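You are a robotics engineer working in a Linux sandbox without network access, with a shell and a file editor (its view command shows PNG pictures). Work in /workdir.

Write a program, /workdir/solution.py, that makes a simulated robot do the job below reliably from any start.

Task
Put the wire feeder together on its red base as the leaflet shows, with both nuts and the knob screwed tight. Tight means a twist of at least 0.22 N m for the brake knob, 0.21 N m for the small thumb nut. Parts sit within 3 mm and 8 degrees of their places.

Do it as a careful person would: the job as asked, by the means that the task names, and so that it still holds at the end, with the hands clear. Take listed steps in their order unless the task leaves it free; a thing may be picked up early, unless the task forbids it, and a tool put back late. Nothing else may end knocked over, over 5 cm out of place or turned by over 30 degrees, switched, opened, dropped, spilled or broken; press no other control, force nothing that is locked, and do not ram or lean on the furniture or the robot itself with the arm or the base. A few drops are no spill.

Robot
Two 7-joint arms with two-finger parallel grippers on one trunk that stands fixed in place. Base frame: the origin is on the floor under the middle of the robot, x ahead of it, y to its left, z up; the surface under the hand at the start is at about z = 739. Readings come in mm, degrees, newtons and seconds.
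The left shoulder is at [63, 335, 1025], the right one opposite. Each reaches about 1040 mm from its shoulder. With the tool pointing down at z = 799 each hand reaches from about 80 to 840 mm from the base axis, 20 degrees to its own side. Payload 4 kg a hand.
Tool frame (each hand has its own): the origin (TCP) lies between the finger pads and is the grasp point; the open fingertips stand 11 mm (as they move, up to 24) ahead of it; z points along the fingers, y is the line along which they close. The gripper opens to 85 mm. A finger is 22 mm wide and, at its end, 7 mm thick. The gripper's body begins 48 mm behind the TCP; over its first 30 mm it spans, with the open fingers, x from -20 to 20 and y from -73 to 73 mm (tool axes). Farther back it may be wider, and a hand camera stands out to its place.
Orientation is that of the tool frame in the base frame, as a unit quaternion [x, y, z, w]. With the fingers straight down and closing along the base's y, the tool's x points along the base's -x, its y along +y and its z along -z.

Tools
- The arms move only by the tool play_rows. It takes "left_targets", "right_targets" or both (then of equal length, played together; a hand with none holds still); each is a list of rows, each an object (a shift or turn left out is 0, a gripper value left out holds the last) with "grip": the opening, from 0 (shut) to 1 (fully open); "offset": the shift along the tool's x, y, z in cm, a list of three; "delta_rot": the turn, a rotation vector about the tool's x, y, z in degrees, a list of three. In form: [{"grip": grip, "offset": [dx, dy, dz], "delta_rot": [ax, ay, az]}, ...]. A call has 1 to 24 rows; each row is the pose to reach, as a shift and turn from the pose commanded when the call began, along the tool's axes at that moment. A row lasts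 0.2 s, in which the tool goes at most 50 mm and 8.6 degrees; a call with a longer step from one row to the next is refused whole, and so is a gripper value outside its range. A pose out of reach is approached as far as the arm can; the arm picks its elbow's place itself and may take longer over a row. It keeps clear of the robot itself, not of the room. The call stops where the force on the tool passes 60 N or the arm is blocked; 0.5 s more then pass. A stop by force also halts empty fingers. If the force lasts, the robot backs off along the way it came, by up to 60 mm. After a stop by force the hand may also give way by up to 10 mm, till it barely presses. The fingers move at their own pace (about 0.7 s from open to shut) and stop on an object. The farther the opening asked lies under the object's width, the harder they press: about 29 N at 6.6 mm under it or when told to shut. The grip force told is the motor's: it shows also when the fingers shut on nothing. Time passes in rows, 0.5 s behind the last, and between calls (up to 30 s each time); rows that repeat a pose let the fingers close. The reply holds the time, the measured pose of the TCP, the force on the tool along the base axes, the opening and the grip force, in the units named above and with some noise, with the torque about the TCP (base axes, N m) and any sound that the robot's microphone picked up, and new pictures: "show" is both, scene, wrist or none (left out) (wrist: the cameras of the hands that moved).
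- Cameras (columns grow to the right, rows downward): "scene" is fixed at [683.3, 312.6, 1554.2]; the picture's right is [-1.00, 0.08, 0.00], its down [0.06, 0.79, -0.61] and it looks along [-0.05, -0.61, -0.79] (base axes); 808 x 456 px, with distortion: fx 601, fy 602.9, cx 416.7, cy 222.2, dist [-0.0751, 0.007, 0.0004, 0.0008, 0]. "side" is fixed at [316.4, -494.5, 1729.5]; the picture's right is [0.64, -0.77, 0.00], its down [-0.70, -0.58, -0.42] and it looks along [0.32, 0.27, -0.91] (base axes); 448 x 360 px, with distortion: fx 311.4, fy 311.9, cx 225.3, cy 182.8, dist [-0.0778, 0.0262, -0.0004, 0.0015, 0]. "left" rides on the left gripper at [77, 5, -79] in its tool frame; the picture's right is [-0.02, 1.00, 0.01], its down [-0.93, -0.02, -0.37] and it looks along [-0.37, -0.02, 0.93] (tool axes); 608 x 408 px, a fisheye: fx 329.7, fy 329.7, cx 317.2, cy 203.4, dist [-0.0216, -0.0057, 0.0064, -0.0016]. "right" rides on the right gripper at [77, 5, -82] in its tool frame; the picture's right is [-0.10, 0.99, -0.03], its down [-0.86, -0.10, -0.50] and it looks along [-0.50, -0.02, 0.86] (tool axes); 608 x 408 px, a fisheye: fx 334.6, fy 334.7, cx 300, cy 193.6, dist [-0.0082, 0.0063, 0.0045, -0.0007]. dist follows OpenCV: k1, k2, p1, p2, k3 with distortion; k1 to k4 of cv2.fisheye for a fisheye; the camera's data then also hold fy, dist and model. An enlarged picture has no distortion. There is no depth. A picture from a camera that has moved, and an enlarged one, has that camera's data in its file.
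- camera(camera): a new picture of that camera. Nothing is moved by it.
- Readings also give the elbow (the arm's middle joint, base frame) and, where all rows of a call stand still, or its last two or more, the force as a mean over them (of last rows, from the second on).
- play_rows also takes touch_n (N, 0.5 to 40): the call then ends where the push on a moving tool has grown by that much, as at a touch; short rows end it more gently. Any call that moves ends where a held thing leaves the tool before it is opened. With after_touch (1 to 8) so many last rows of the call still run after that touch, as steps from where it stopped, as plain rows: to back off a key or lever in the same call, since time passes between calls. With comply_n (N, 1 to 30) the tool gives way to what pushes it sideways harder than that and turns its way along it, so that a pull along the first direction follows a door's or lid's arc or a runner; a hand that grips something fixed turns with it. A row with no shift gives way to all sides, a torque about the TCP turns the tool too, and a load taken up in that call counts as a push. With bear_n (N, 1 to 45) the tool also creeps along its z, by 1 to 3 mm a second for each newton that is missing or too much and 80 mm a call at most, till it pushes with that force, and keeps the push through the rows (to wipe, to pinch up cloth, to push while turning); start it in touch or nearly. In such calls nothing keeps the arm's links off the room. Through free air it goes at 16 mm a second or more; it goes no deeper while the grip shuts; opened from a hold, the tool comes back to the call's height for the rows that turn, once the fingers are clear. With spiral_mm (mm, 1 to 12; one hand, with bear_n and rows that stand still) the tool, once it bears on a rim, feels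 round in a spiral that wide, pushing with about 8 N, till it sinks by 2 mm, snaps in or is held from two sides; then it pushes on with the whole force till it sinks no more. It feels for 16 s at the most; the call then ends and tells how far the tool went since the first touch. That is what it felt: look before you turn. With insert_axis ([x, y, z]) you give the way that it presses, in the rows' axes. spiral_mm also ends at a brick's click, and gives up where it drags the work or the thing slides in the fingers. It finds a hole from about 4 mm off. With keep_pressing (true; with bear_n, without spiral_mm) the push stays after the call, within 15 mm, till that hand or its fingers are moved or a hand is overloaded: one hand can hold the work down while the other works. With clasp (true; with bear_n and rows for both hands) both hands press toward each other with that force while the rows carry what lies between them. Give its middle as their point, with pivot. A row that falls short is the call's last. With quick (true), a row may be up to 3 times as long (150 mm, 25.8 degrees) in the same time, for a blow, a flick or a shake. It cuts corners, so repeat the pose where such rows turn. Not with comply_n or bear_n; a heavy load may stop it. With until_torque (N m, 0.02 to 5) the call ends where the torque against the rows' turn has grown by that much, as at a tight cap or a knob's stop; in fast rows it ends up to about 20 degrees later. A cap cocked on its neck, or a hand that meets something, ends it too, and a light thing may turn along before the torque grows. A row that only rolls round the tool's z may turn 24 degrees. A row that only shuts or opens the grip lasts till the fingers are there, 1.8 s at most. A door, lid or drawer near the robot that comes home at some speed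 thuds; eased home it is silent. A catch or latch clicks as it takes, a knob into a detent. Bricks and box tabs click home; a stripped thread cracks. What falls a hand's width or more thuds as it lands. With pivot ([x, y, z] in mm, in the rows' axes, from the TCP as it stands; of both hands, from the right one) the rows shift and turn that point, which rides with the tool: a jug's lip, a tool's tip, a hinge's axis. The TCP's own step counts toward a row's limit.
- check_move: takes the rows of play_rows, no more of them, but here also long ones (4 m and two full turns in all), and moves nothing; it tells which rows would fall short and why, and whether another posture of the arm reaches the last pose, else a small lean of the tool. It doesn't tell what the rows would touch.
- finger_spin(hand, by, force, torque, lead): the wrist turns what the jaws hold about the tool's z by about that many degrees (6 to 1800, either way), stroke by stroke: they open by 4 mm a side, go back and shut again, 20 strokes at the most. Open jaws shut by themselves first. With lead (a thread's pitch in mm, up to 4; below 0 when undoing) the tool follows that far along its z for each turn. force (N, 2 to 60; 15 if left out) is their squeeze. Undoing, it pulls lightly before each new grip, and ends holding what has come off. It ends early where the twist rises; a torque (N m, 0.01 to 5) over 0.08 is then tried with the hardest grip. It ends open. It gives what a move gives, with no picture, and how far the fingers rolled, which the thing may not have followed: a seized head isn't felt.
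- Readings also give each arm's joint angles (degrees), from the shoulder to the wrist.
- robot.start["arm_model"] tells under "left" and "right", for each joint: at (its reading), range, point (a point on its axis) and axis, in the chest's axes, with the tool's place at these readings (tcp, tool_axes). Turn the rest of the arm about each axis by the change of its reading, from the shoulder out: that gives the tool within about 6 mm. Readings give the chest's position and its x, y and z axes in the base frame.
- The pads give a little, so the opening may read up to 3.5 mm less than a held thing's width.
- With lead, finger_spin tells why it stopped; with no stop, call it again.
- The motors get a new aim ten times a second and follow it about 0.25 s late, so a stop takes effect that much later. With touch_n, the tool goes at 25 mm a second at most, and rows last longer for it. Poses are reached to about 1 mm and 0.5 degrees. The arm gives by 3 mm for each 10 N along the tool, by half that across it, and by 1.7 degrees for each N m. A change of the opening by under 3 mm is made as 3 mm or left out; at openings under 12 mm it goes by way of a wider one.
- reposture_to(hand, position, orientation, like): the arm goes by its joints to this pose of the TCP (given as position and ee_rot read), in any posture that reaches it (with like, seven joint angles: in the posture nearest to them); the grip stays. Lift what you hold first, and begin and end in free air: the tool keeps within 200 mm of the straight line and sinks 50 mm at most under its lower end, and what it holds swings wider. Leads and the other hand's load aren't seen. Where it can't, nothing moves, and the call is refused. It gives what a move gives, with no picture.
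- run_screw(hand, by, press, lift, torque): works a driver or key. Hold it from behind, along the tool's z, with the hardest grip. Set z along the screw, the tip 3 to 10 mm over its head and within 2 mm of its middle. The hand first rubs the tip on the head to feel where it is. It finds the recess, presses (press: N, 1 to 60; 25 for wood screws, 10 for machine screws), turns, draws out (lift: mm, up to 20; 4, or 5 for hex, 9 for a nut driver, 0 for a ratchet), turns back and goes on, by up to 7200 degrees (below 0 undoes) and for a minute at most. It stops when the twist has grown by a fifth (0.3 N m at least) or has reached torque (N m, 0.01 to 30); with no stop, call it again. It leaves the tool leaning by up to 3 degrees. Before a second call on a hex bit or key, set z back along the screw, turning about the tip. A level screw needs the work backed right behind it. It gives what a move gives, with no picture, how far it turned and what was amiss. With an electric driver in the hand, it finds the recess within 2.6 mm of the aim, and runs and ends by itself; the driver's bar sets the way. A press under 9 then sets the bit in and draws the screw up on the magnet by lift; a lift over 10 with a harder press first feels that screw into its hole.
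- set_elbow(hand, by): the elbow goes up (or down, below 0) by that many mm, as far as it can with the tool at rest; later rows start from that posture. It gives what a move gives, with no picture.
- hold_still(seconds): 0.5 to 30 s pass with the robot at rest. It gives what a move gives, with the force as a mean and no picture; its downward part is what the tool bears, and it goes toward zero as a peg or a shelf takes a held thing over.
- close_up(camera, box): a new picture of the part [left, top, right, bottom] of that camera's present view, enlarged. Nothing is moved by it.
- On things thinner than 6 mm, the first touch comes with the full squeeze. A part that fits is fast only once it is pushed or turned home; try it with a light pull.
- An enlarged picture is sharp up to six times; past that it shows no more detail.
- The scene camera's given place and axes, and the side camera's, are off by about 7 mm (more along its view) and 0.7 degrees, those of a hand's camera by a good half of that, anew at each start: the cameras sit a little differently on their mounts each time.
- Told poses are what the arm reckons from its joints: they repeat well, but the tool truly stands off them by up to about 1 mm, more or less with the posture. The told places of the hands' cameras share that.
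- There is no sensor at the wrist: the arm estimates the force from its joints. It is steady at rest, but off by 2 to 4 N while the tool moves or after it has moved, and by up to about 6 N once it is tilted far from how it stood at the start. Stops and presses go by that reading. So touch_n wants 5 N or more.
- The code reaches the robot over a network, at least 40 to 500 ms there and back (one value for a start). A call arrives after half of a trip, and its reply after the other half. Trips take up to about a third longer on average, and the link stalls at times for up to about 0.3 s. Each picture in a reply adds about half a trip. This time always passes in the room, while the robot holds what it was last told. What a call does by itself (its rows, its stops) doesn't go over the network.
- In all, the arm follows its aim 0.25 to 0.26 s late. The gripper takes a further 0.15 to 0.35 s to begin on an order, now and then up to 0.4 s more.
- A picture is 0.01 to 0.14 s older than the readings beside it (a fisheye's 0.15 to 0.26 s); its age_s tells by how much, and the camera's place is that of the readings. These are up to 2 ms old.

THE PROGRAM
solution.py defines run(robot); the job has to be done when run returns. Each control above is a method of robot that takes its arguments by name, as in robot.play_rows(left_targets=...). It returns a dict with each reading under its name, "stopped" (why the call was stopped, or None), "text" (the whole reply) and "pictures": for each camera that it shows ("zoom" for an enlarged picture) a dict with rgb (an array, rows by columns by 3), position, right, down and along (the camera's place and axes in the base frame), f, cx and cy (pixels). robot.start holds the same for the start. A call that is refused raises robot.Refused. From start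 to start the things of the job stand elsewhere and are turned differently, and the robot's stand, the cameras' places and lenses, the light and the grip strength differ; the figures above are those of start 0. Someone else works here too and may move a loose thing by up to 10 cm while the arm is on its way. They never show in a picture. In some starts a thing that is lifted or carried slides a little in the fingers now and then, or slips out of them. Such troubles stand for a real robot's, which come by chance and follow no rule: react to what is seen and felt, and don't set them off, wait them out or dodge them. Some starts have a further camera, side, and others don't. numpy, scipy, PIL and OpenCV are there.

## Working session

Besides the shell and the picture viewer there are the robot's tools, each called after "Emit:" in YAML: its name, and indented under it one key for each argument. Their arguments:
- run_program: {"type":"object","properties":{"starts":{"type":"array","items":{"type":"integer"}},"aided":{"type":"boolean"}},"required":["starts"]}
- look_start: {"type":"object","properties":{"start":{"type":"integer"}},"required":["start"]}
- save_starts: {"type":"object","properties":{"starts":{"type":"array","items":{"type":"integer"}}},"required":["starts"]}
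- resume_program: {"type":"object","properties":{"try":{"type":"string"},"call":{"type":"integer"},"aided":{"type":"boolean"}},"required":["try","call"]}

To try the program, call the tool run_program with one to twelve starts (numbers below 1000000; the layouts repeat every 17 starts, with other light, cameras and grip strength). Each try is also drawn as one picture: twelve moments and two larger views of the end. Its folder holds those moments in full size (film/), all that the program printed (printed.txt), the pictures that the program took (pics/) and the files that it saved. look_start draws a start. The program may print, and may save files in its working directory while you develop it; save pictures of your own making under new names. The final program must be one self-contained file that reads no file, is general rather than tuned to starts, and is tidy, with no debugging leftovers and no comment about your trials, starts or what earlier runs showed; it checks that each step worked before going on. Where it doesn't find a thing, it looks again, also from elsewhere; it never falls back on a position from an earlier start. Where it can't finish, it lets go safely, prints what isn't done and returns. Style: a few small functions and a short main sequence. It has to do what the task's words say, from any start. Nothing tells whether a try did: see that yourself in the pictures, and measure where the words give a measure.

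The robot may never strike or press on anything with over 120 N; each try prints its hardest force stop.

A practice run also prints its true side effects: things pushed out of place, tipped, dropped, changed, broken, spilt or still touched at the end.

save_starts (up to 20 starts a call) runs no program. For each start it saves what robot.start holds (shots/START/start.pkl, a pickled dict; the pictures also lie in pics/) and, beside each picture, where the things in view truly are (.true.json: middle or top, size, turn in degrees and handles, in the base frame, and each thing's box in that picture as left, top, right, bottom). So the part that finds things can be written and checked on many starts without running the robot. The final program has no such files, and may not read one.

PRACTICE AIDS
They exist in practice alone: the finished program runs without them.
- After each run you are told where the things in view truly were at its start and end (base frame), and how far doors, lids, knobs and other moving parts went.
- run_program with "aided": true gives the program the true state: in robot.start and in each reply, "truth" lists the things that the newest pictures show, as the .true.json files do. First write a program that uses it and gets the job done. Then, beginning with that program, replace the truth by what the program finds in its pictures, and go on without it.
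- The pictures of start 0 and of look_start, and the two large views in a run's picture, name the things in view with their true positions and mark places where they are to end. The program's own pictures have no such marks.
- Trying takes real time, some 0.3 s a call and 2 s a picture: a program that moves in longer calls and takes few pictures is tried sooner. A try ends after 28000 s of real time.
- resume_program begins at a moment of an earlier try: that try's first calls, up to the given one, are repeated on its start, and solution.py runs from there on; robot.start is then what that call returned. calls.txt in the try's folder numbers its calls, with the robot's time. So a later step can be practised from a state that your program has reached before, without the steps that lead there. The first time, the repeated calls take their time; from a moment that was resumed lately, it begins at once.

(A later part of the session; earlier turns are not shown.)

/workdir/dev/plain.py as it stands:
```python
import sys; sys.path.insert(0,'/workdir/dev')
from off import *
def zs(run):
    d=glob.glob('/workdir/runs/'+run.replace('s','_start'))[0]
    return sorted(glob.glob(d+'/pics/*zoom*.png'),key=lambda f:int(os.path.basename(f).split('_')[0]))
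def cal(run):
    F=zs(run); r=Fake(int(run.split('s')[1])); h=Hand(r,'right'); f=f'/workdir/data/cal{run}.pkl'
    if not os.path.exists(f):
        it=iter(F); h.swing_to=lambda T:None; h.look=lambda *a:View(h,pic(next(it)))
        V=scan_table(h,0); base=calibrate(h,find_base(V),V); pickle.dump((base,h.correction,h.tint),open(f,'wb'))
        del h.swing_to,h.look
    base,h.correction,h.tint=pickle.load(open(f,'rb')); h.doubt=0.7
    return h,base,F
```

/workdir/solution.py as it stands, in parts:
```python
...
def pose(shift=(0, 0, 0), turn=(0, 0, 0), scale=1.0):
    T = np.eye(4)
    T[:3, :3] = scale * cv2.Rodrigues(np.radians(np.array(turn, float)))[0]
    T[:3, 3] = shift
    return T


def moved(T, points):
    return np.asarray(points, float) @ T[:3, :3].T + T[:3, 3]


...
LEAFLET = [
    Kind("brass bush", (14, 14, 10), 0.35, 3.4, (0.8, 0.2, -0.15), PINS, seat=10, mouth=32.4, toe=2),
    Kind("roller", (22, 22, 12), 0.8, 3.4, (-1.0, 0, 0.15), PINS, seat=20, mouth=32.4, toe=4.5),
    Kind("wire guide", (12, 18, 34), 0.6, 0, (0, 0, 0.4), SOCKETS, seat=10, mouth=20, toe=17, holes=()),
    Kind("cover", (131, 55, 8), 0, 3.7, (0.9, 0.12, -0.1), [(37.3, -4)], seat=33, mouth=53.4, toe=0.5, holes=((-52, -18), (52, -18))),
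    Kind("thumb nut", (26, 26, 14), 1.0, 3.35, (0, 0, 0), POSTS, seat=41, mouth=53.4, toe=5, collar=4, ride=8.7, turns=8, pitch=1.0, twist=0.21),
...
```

View /workdir/view/end062.png

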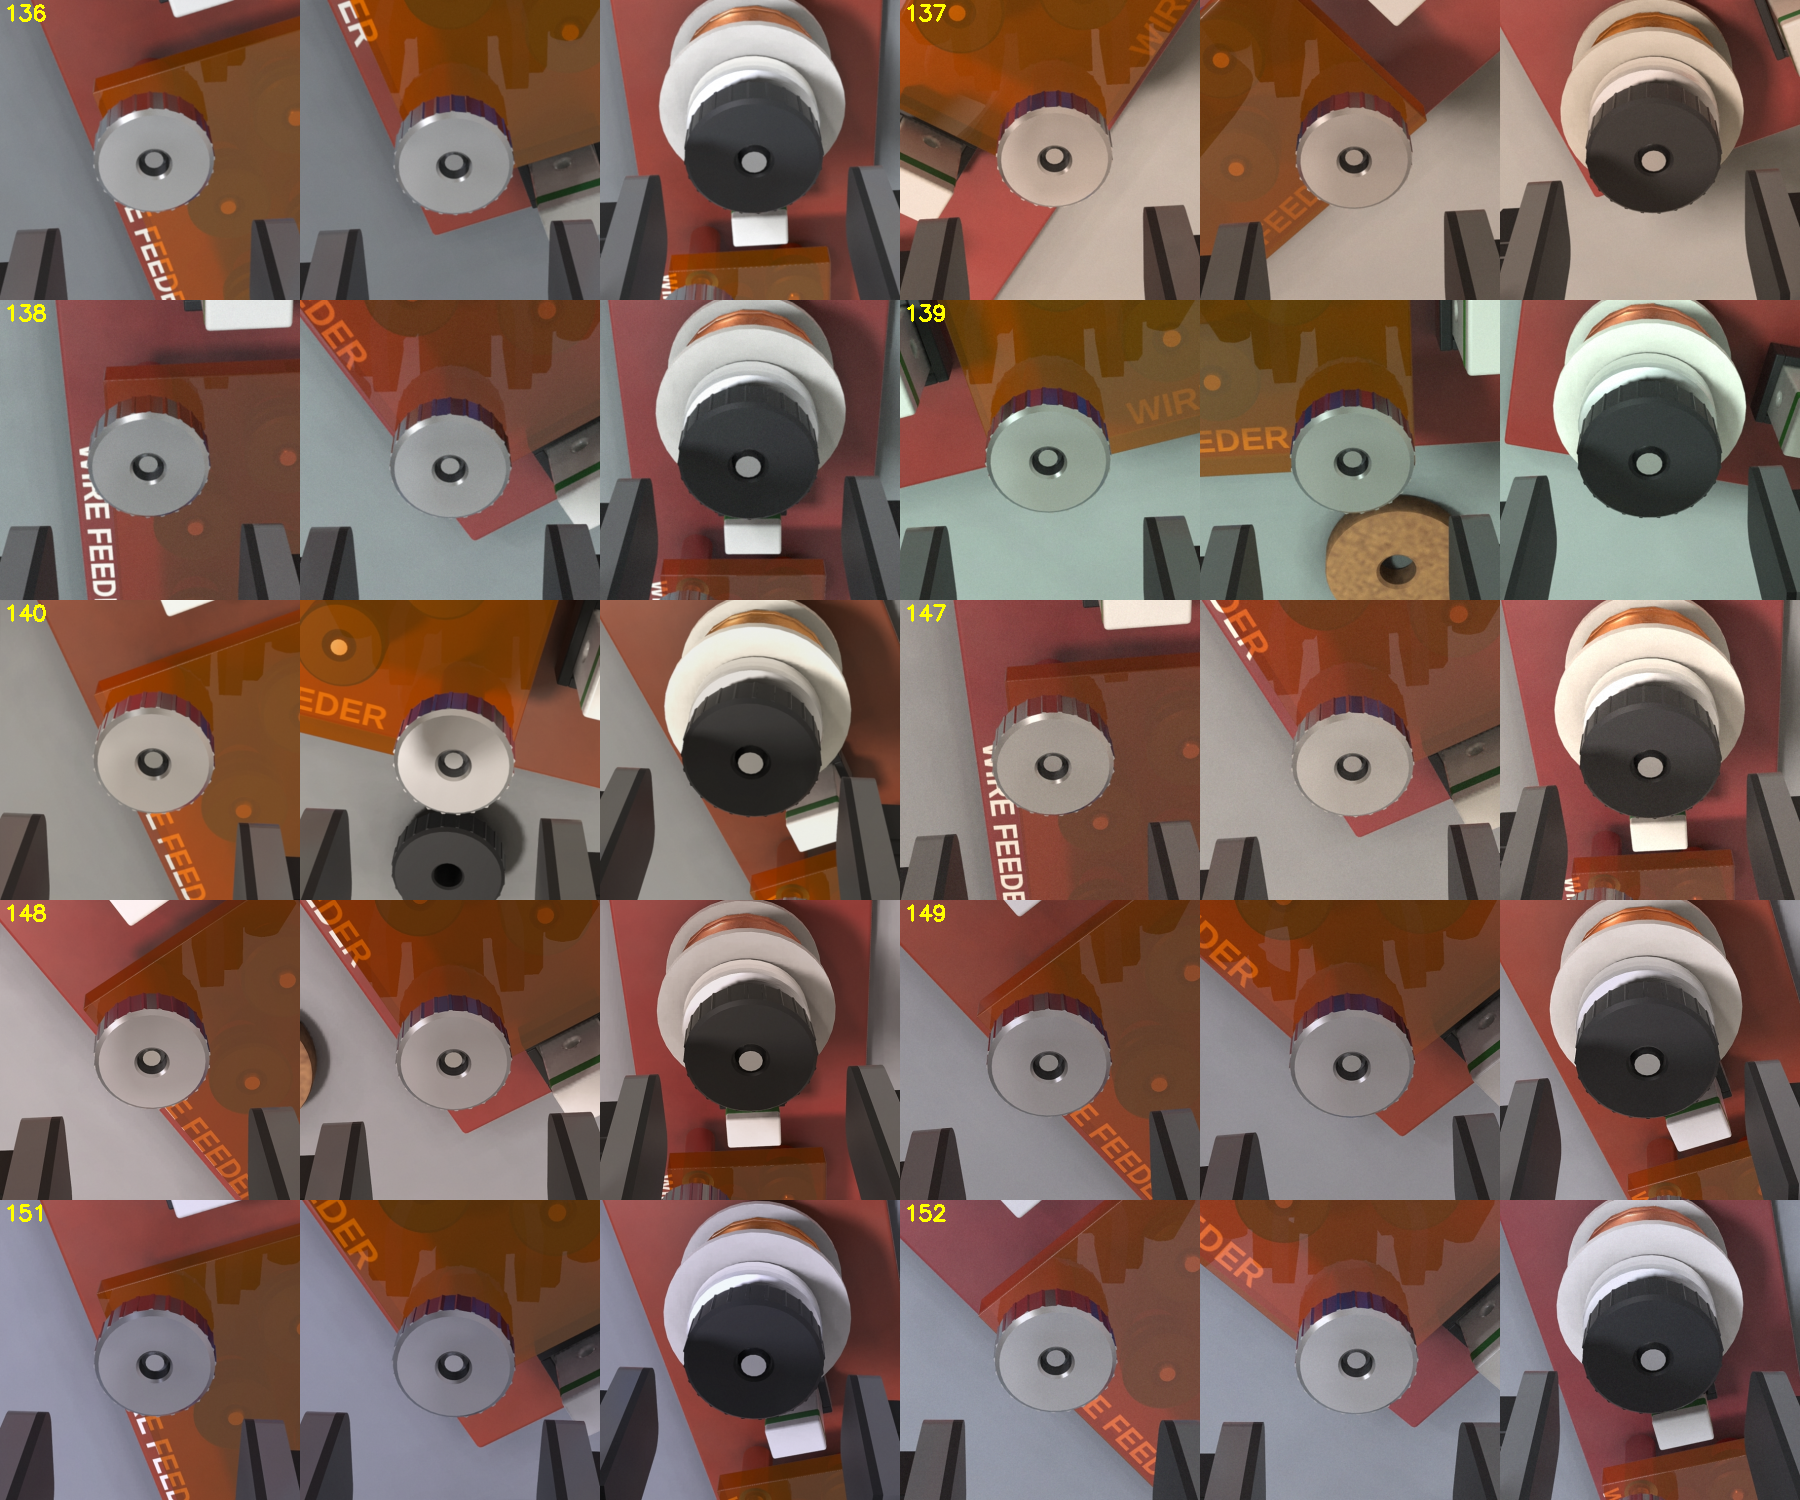

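View /workdir/runs/062_start138/film.png

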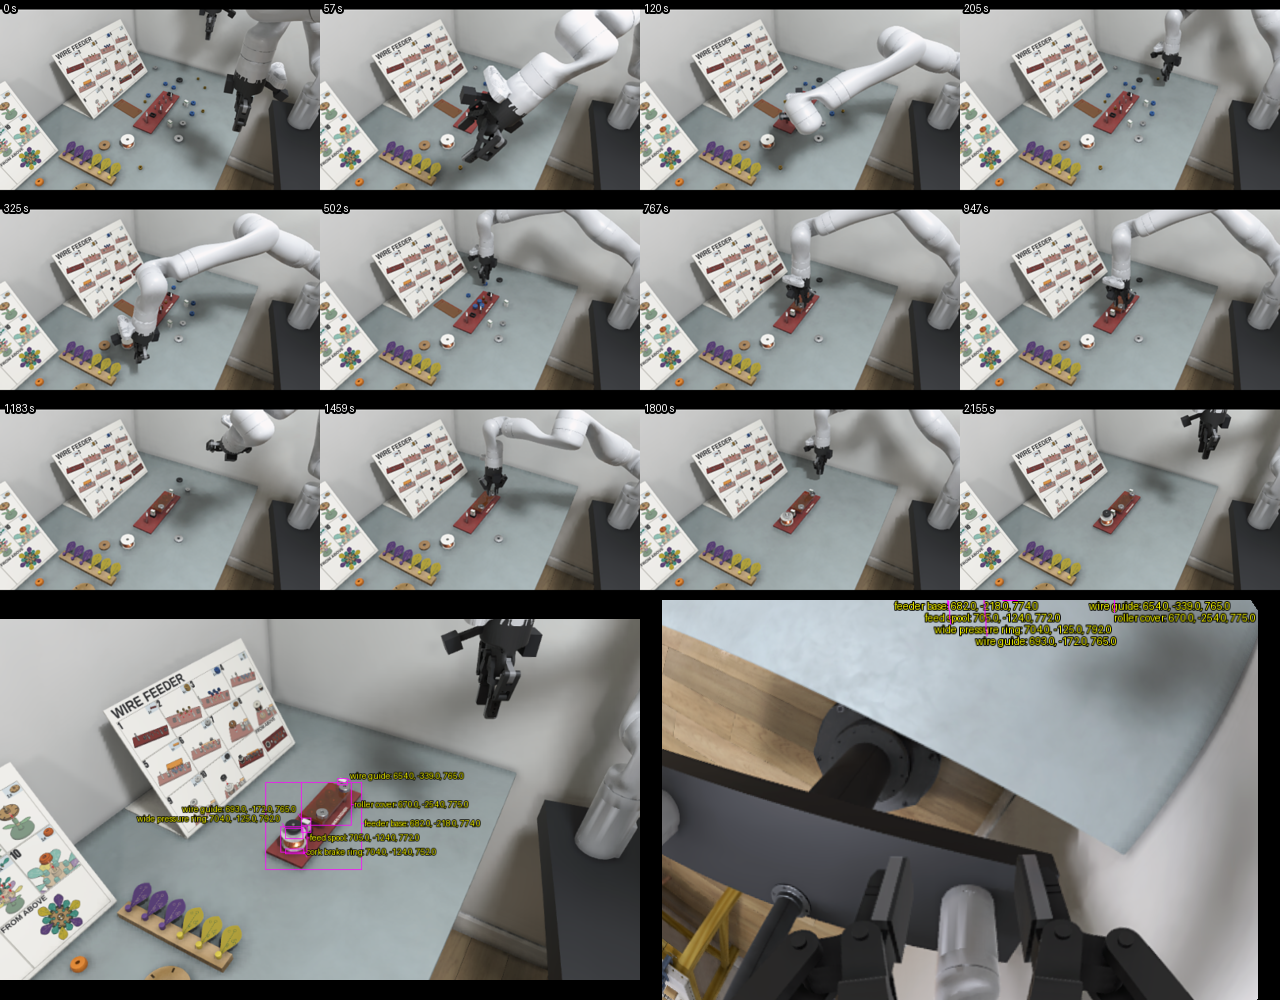

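```bash
cd /workdir && cat > /tmp/t.py <<'E'
import sys; sys.path.insert(0,'/workdir/dev')
from plain import *
# base x y z yaw ; c cork, s spool, p ring, b bush, r roller, g guide, v cover, k knob
D={136:"588 -279 776 -103;c 610 -186 754;s 610 -186 773;p 609 -187 793;b 582 -358 754;r 565 -333 765;b 573 -294 754;r 583 -358 765;b 592 -319 754;r 592 -319 765;b 601 -279 754;r 574 -294 765;b 565 -333 754;r 601 -279 765;g 561 -398 766;g 599 -234 766",
137:"541 -263 784 -1;c 451 -261 764;s 451 -261 782;p 451 -260 801;b 558 -274 764;r 616 -253 775;b 597 -274 764;r 596 -274 775;r 578 -252 775;r 540 -252 775;b 540 -252 764;r 558 -274 775;g 497 -261 776;g 658 -265 776;v 578 -268 785;k 451 -261 812",
138:"682 -218 774 -103;c 704 -124 752;s 705 -124 772;p 704 -125 792;b 667 -233 752;r 685 -259 764;b 676 -298 752;r 676 -298 764;r 667 -233 764;b 685 -258 752;r 658 -273 764;b 694 -219 752;r 694 -218 764;g 654 -339 765;g 693 -172 765;v 670 -254 775",
139:"571 -40 773 -8;c 470 -25 750;s 470 -25 771;p 470 -25 792;b 613 -32 750;r 656 -38 762;b 631 -60 750;r 588 -55 762;b 570 -27 750;r 570 -27 762;b 656 -38 750;r 613 -33 762;b 588 -54 750;r 631 -60 762;g 521 -32 763;g 701 -57 763",
140:"583 -213 775 -86;c 576 -117 753;s 576 -117 773;p 576 -117 793;b 600 -290 754;r 597 -250 765;b 576 -271 754;r 601 -290 765;b 597 -250 754;r 573 -231 765;b 572 -231 754;r 576 -271 765;b 594 -209 754;r 594 -209 765;g 592 -335 766;g 579 -165 766",
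147:"594 -152 769 -97;c 606 -55 747;s 607 -55 767;p 607 -55 787;b 601 -191 747;r 601 -191 759;b 580 -168 747;b 607 -151 747;r 575 -209 759;b 596 -232 747;r 596 -232 759;b 575 -209 747;r 606 -151 759;g 579 -276 760;g 600 -105 760;v 586 -189 770",
148:"620 -287 779 -107;c 647 -201 758;s 646 -201 776;p 646 -201 795;b 605 -299 759;r 593 -335 769;r 609 -360 769;b 620 -324 759;r 631 -288 769;b 594 -335 759;r 620 -324 769;b 631 -288 759;r 605 -299 769;g 586 -397 770;g 633 -245 770;v 606 -319 779",
149:"649 -310 772 -90;c 651 -209 749;s 650 -209 770;p 650 -209 791;b 662 -307 750;r 662 -350 761;b 661 -393 750;r 637 -329 761;b 637 -371 750;r 661 -393 761;b 636 -328 750;r 637 -371 761;b 662 -350 750;r 662 -307 761;g 648 -440 762;g 650 -260 762",
151:"622 -194 783 -89;c 620 -97 761;s 620 -97 781;p 619 -96 801;b 636 -274 761;r 610 -212 773;b 612 -254 761;r 612 -254 773;b 634 -191 761;r 636 -274 773;b 635 -232 761;r 634 -191 773;b 610 -212 761;r 635 -233 773;g 621 -146 774;g 625 -319 774",
152:"547 -203 783 -76;c 523 -107 760;s 523 -107 781;p 523 -108 801;b 579 -279 761;r 579 -279 772;b 569 -238 761;r 569 -238 772;b 540 -224 761;r 540 -224 772;b 559 -198 761;r 551 -265 772;b 551 -265 761;r 558 -198 772;g 535 -156 773;g 579 -327 773"}
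K=dict(zip('brgvncspk',LEAFLET))
for s,t in D.items():
    t=t.split(';'); x,y,z,yaw=map(float,t[0].split()); P=[(K[q[0]],np.array(q.split()[1:],float)) for q in t[1:]]
    def miss(sc):
        B=pose((x,y,z-36*sc),(0,0,yaw),sc)
        return np.array([min(norm(moved(B,(*pl,k.seat+k.half[2]))-p) for pl in k.places) for k,p in P])
    sc=min(np.arange(.92,1.1,.002),key=lambda c:(miss(c)**2).sum()); print(s,'scale %.3f worst %.1f mm'%(sc,miss(sc).max()),len(P))
E
python3 /tmp/t.py; md5sum solution.py runs/062_start152/solution.py; grep -n "#" solution.py | grep -v -- "-----" | cut -c1-140; sed -n 1,22p solution.py
```

```text
136 scale 1.010 worst 1.6 mm 15
137 scale 0.958 worst 1.6 mm 15
138 scale 1.022 worst 1.3 mm 15
139 scale 1.082 worst 1.4 mm 15
140 scale 1.012 worst 1.1 mm 15
147 scale 1.028 worst 1.2 mm 15
148 scale 0.948 worst 1.2 mm 15
149 scale 1.070 worst 2.0 mm 15
151 scale 1.034 worst 1.3 mm 15
152 scale 1.052 worst 1.7 mm 15
c82f58cd44eb1817a232eb455851ed21  solution.py
c82f58cd44eb1817a232eb455851ed21  runs/062_start152/solution.py
128:    bore: float          # the radius of its holes
129:    colour: tuple        # warmth, greenness and brightness against the table
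130:    places: list         # where it goes on the base
131:    seat: float          # the height of its underside there
132:    mouth: float         # the height at which its pin or socket begins
133:    toe: float           # how far over its underside the fingertips take it
135:    collar: float = 0.0  # the height of a narrow collar under it
136:    ride: float = 2.5    # how far over its seat it may stop when lowered
137:    turns: int = 0       # how often it is then turned round
139:    twist: float = 0.0   # what makes it tight, in N m
1053:    offsets: tuple = (0,)   # how far beside the middle of the pads the part lies
1054:    skews: tuple = (0,)     # how far the shutting fingers turn a part with flat sides
1055:    plays: tuple = (14, 8)  # how much wider than the part they come down
1056:    high: bool = False      # whether they may take it near its top
1057:    room: float = 2.5       # the least free space round the hand
"""Assembles the wire feeder on its red base, in the order of the leaflet.

Lengths are in mm and angles in degrees; a pose is a 4 x 4 matrix in the robot's base frame.
The kit is described at its nominal size; the pose of a thing also holds the kit's measured scale.
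"""
import contextlib
import functools
import itertools
import math
from dataclasses import dataclass

import cv2
import numpy as np
from numpy.linalg import inv, norm
from scipy import ndimage
from scipy.optimize import least_squares
from scipy.spatial import cKDTree
from scipy.spatial.transform import Rotation


class Setback(Exception):
    """A step did not work out; it may be tried again after a new look."""
```

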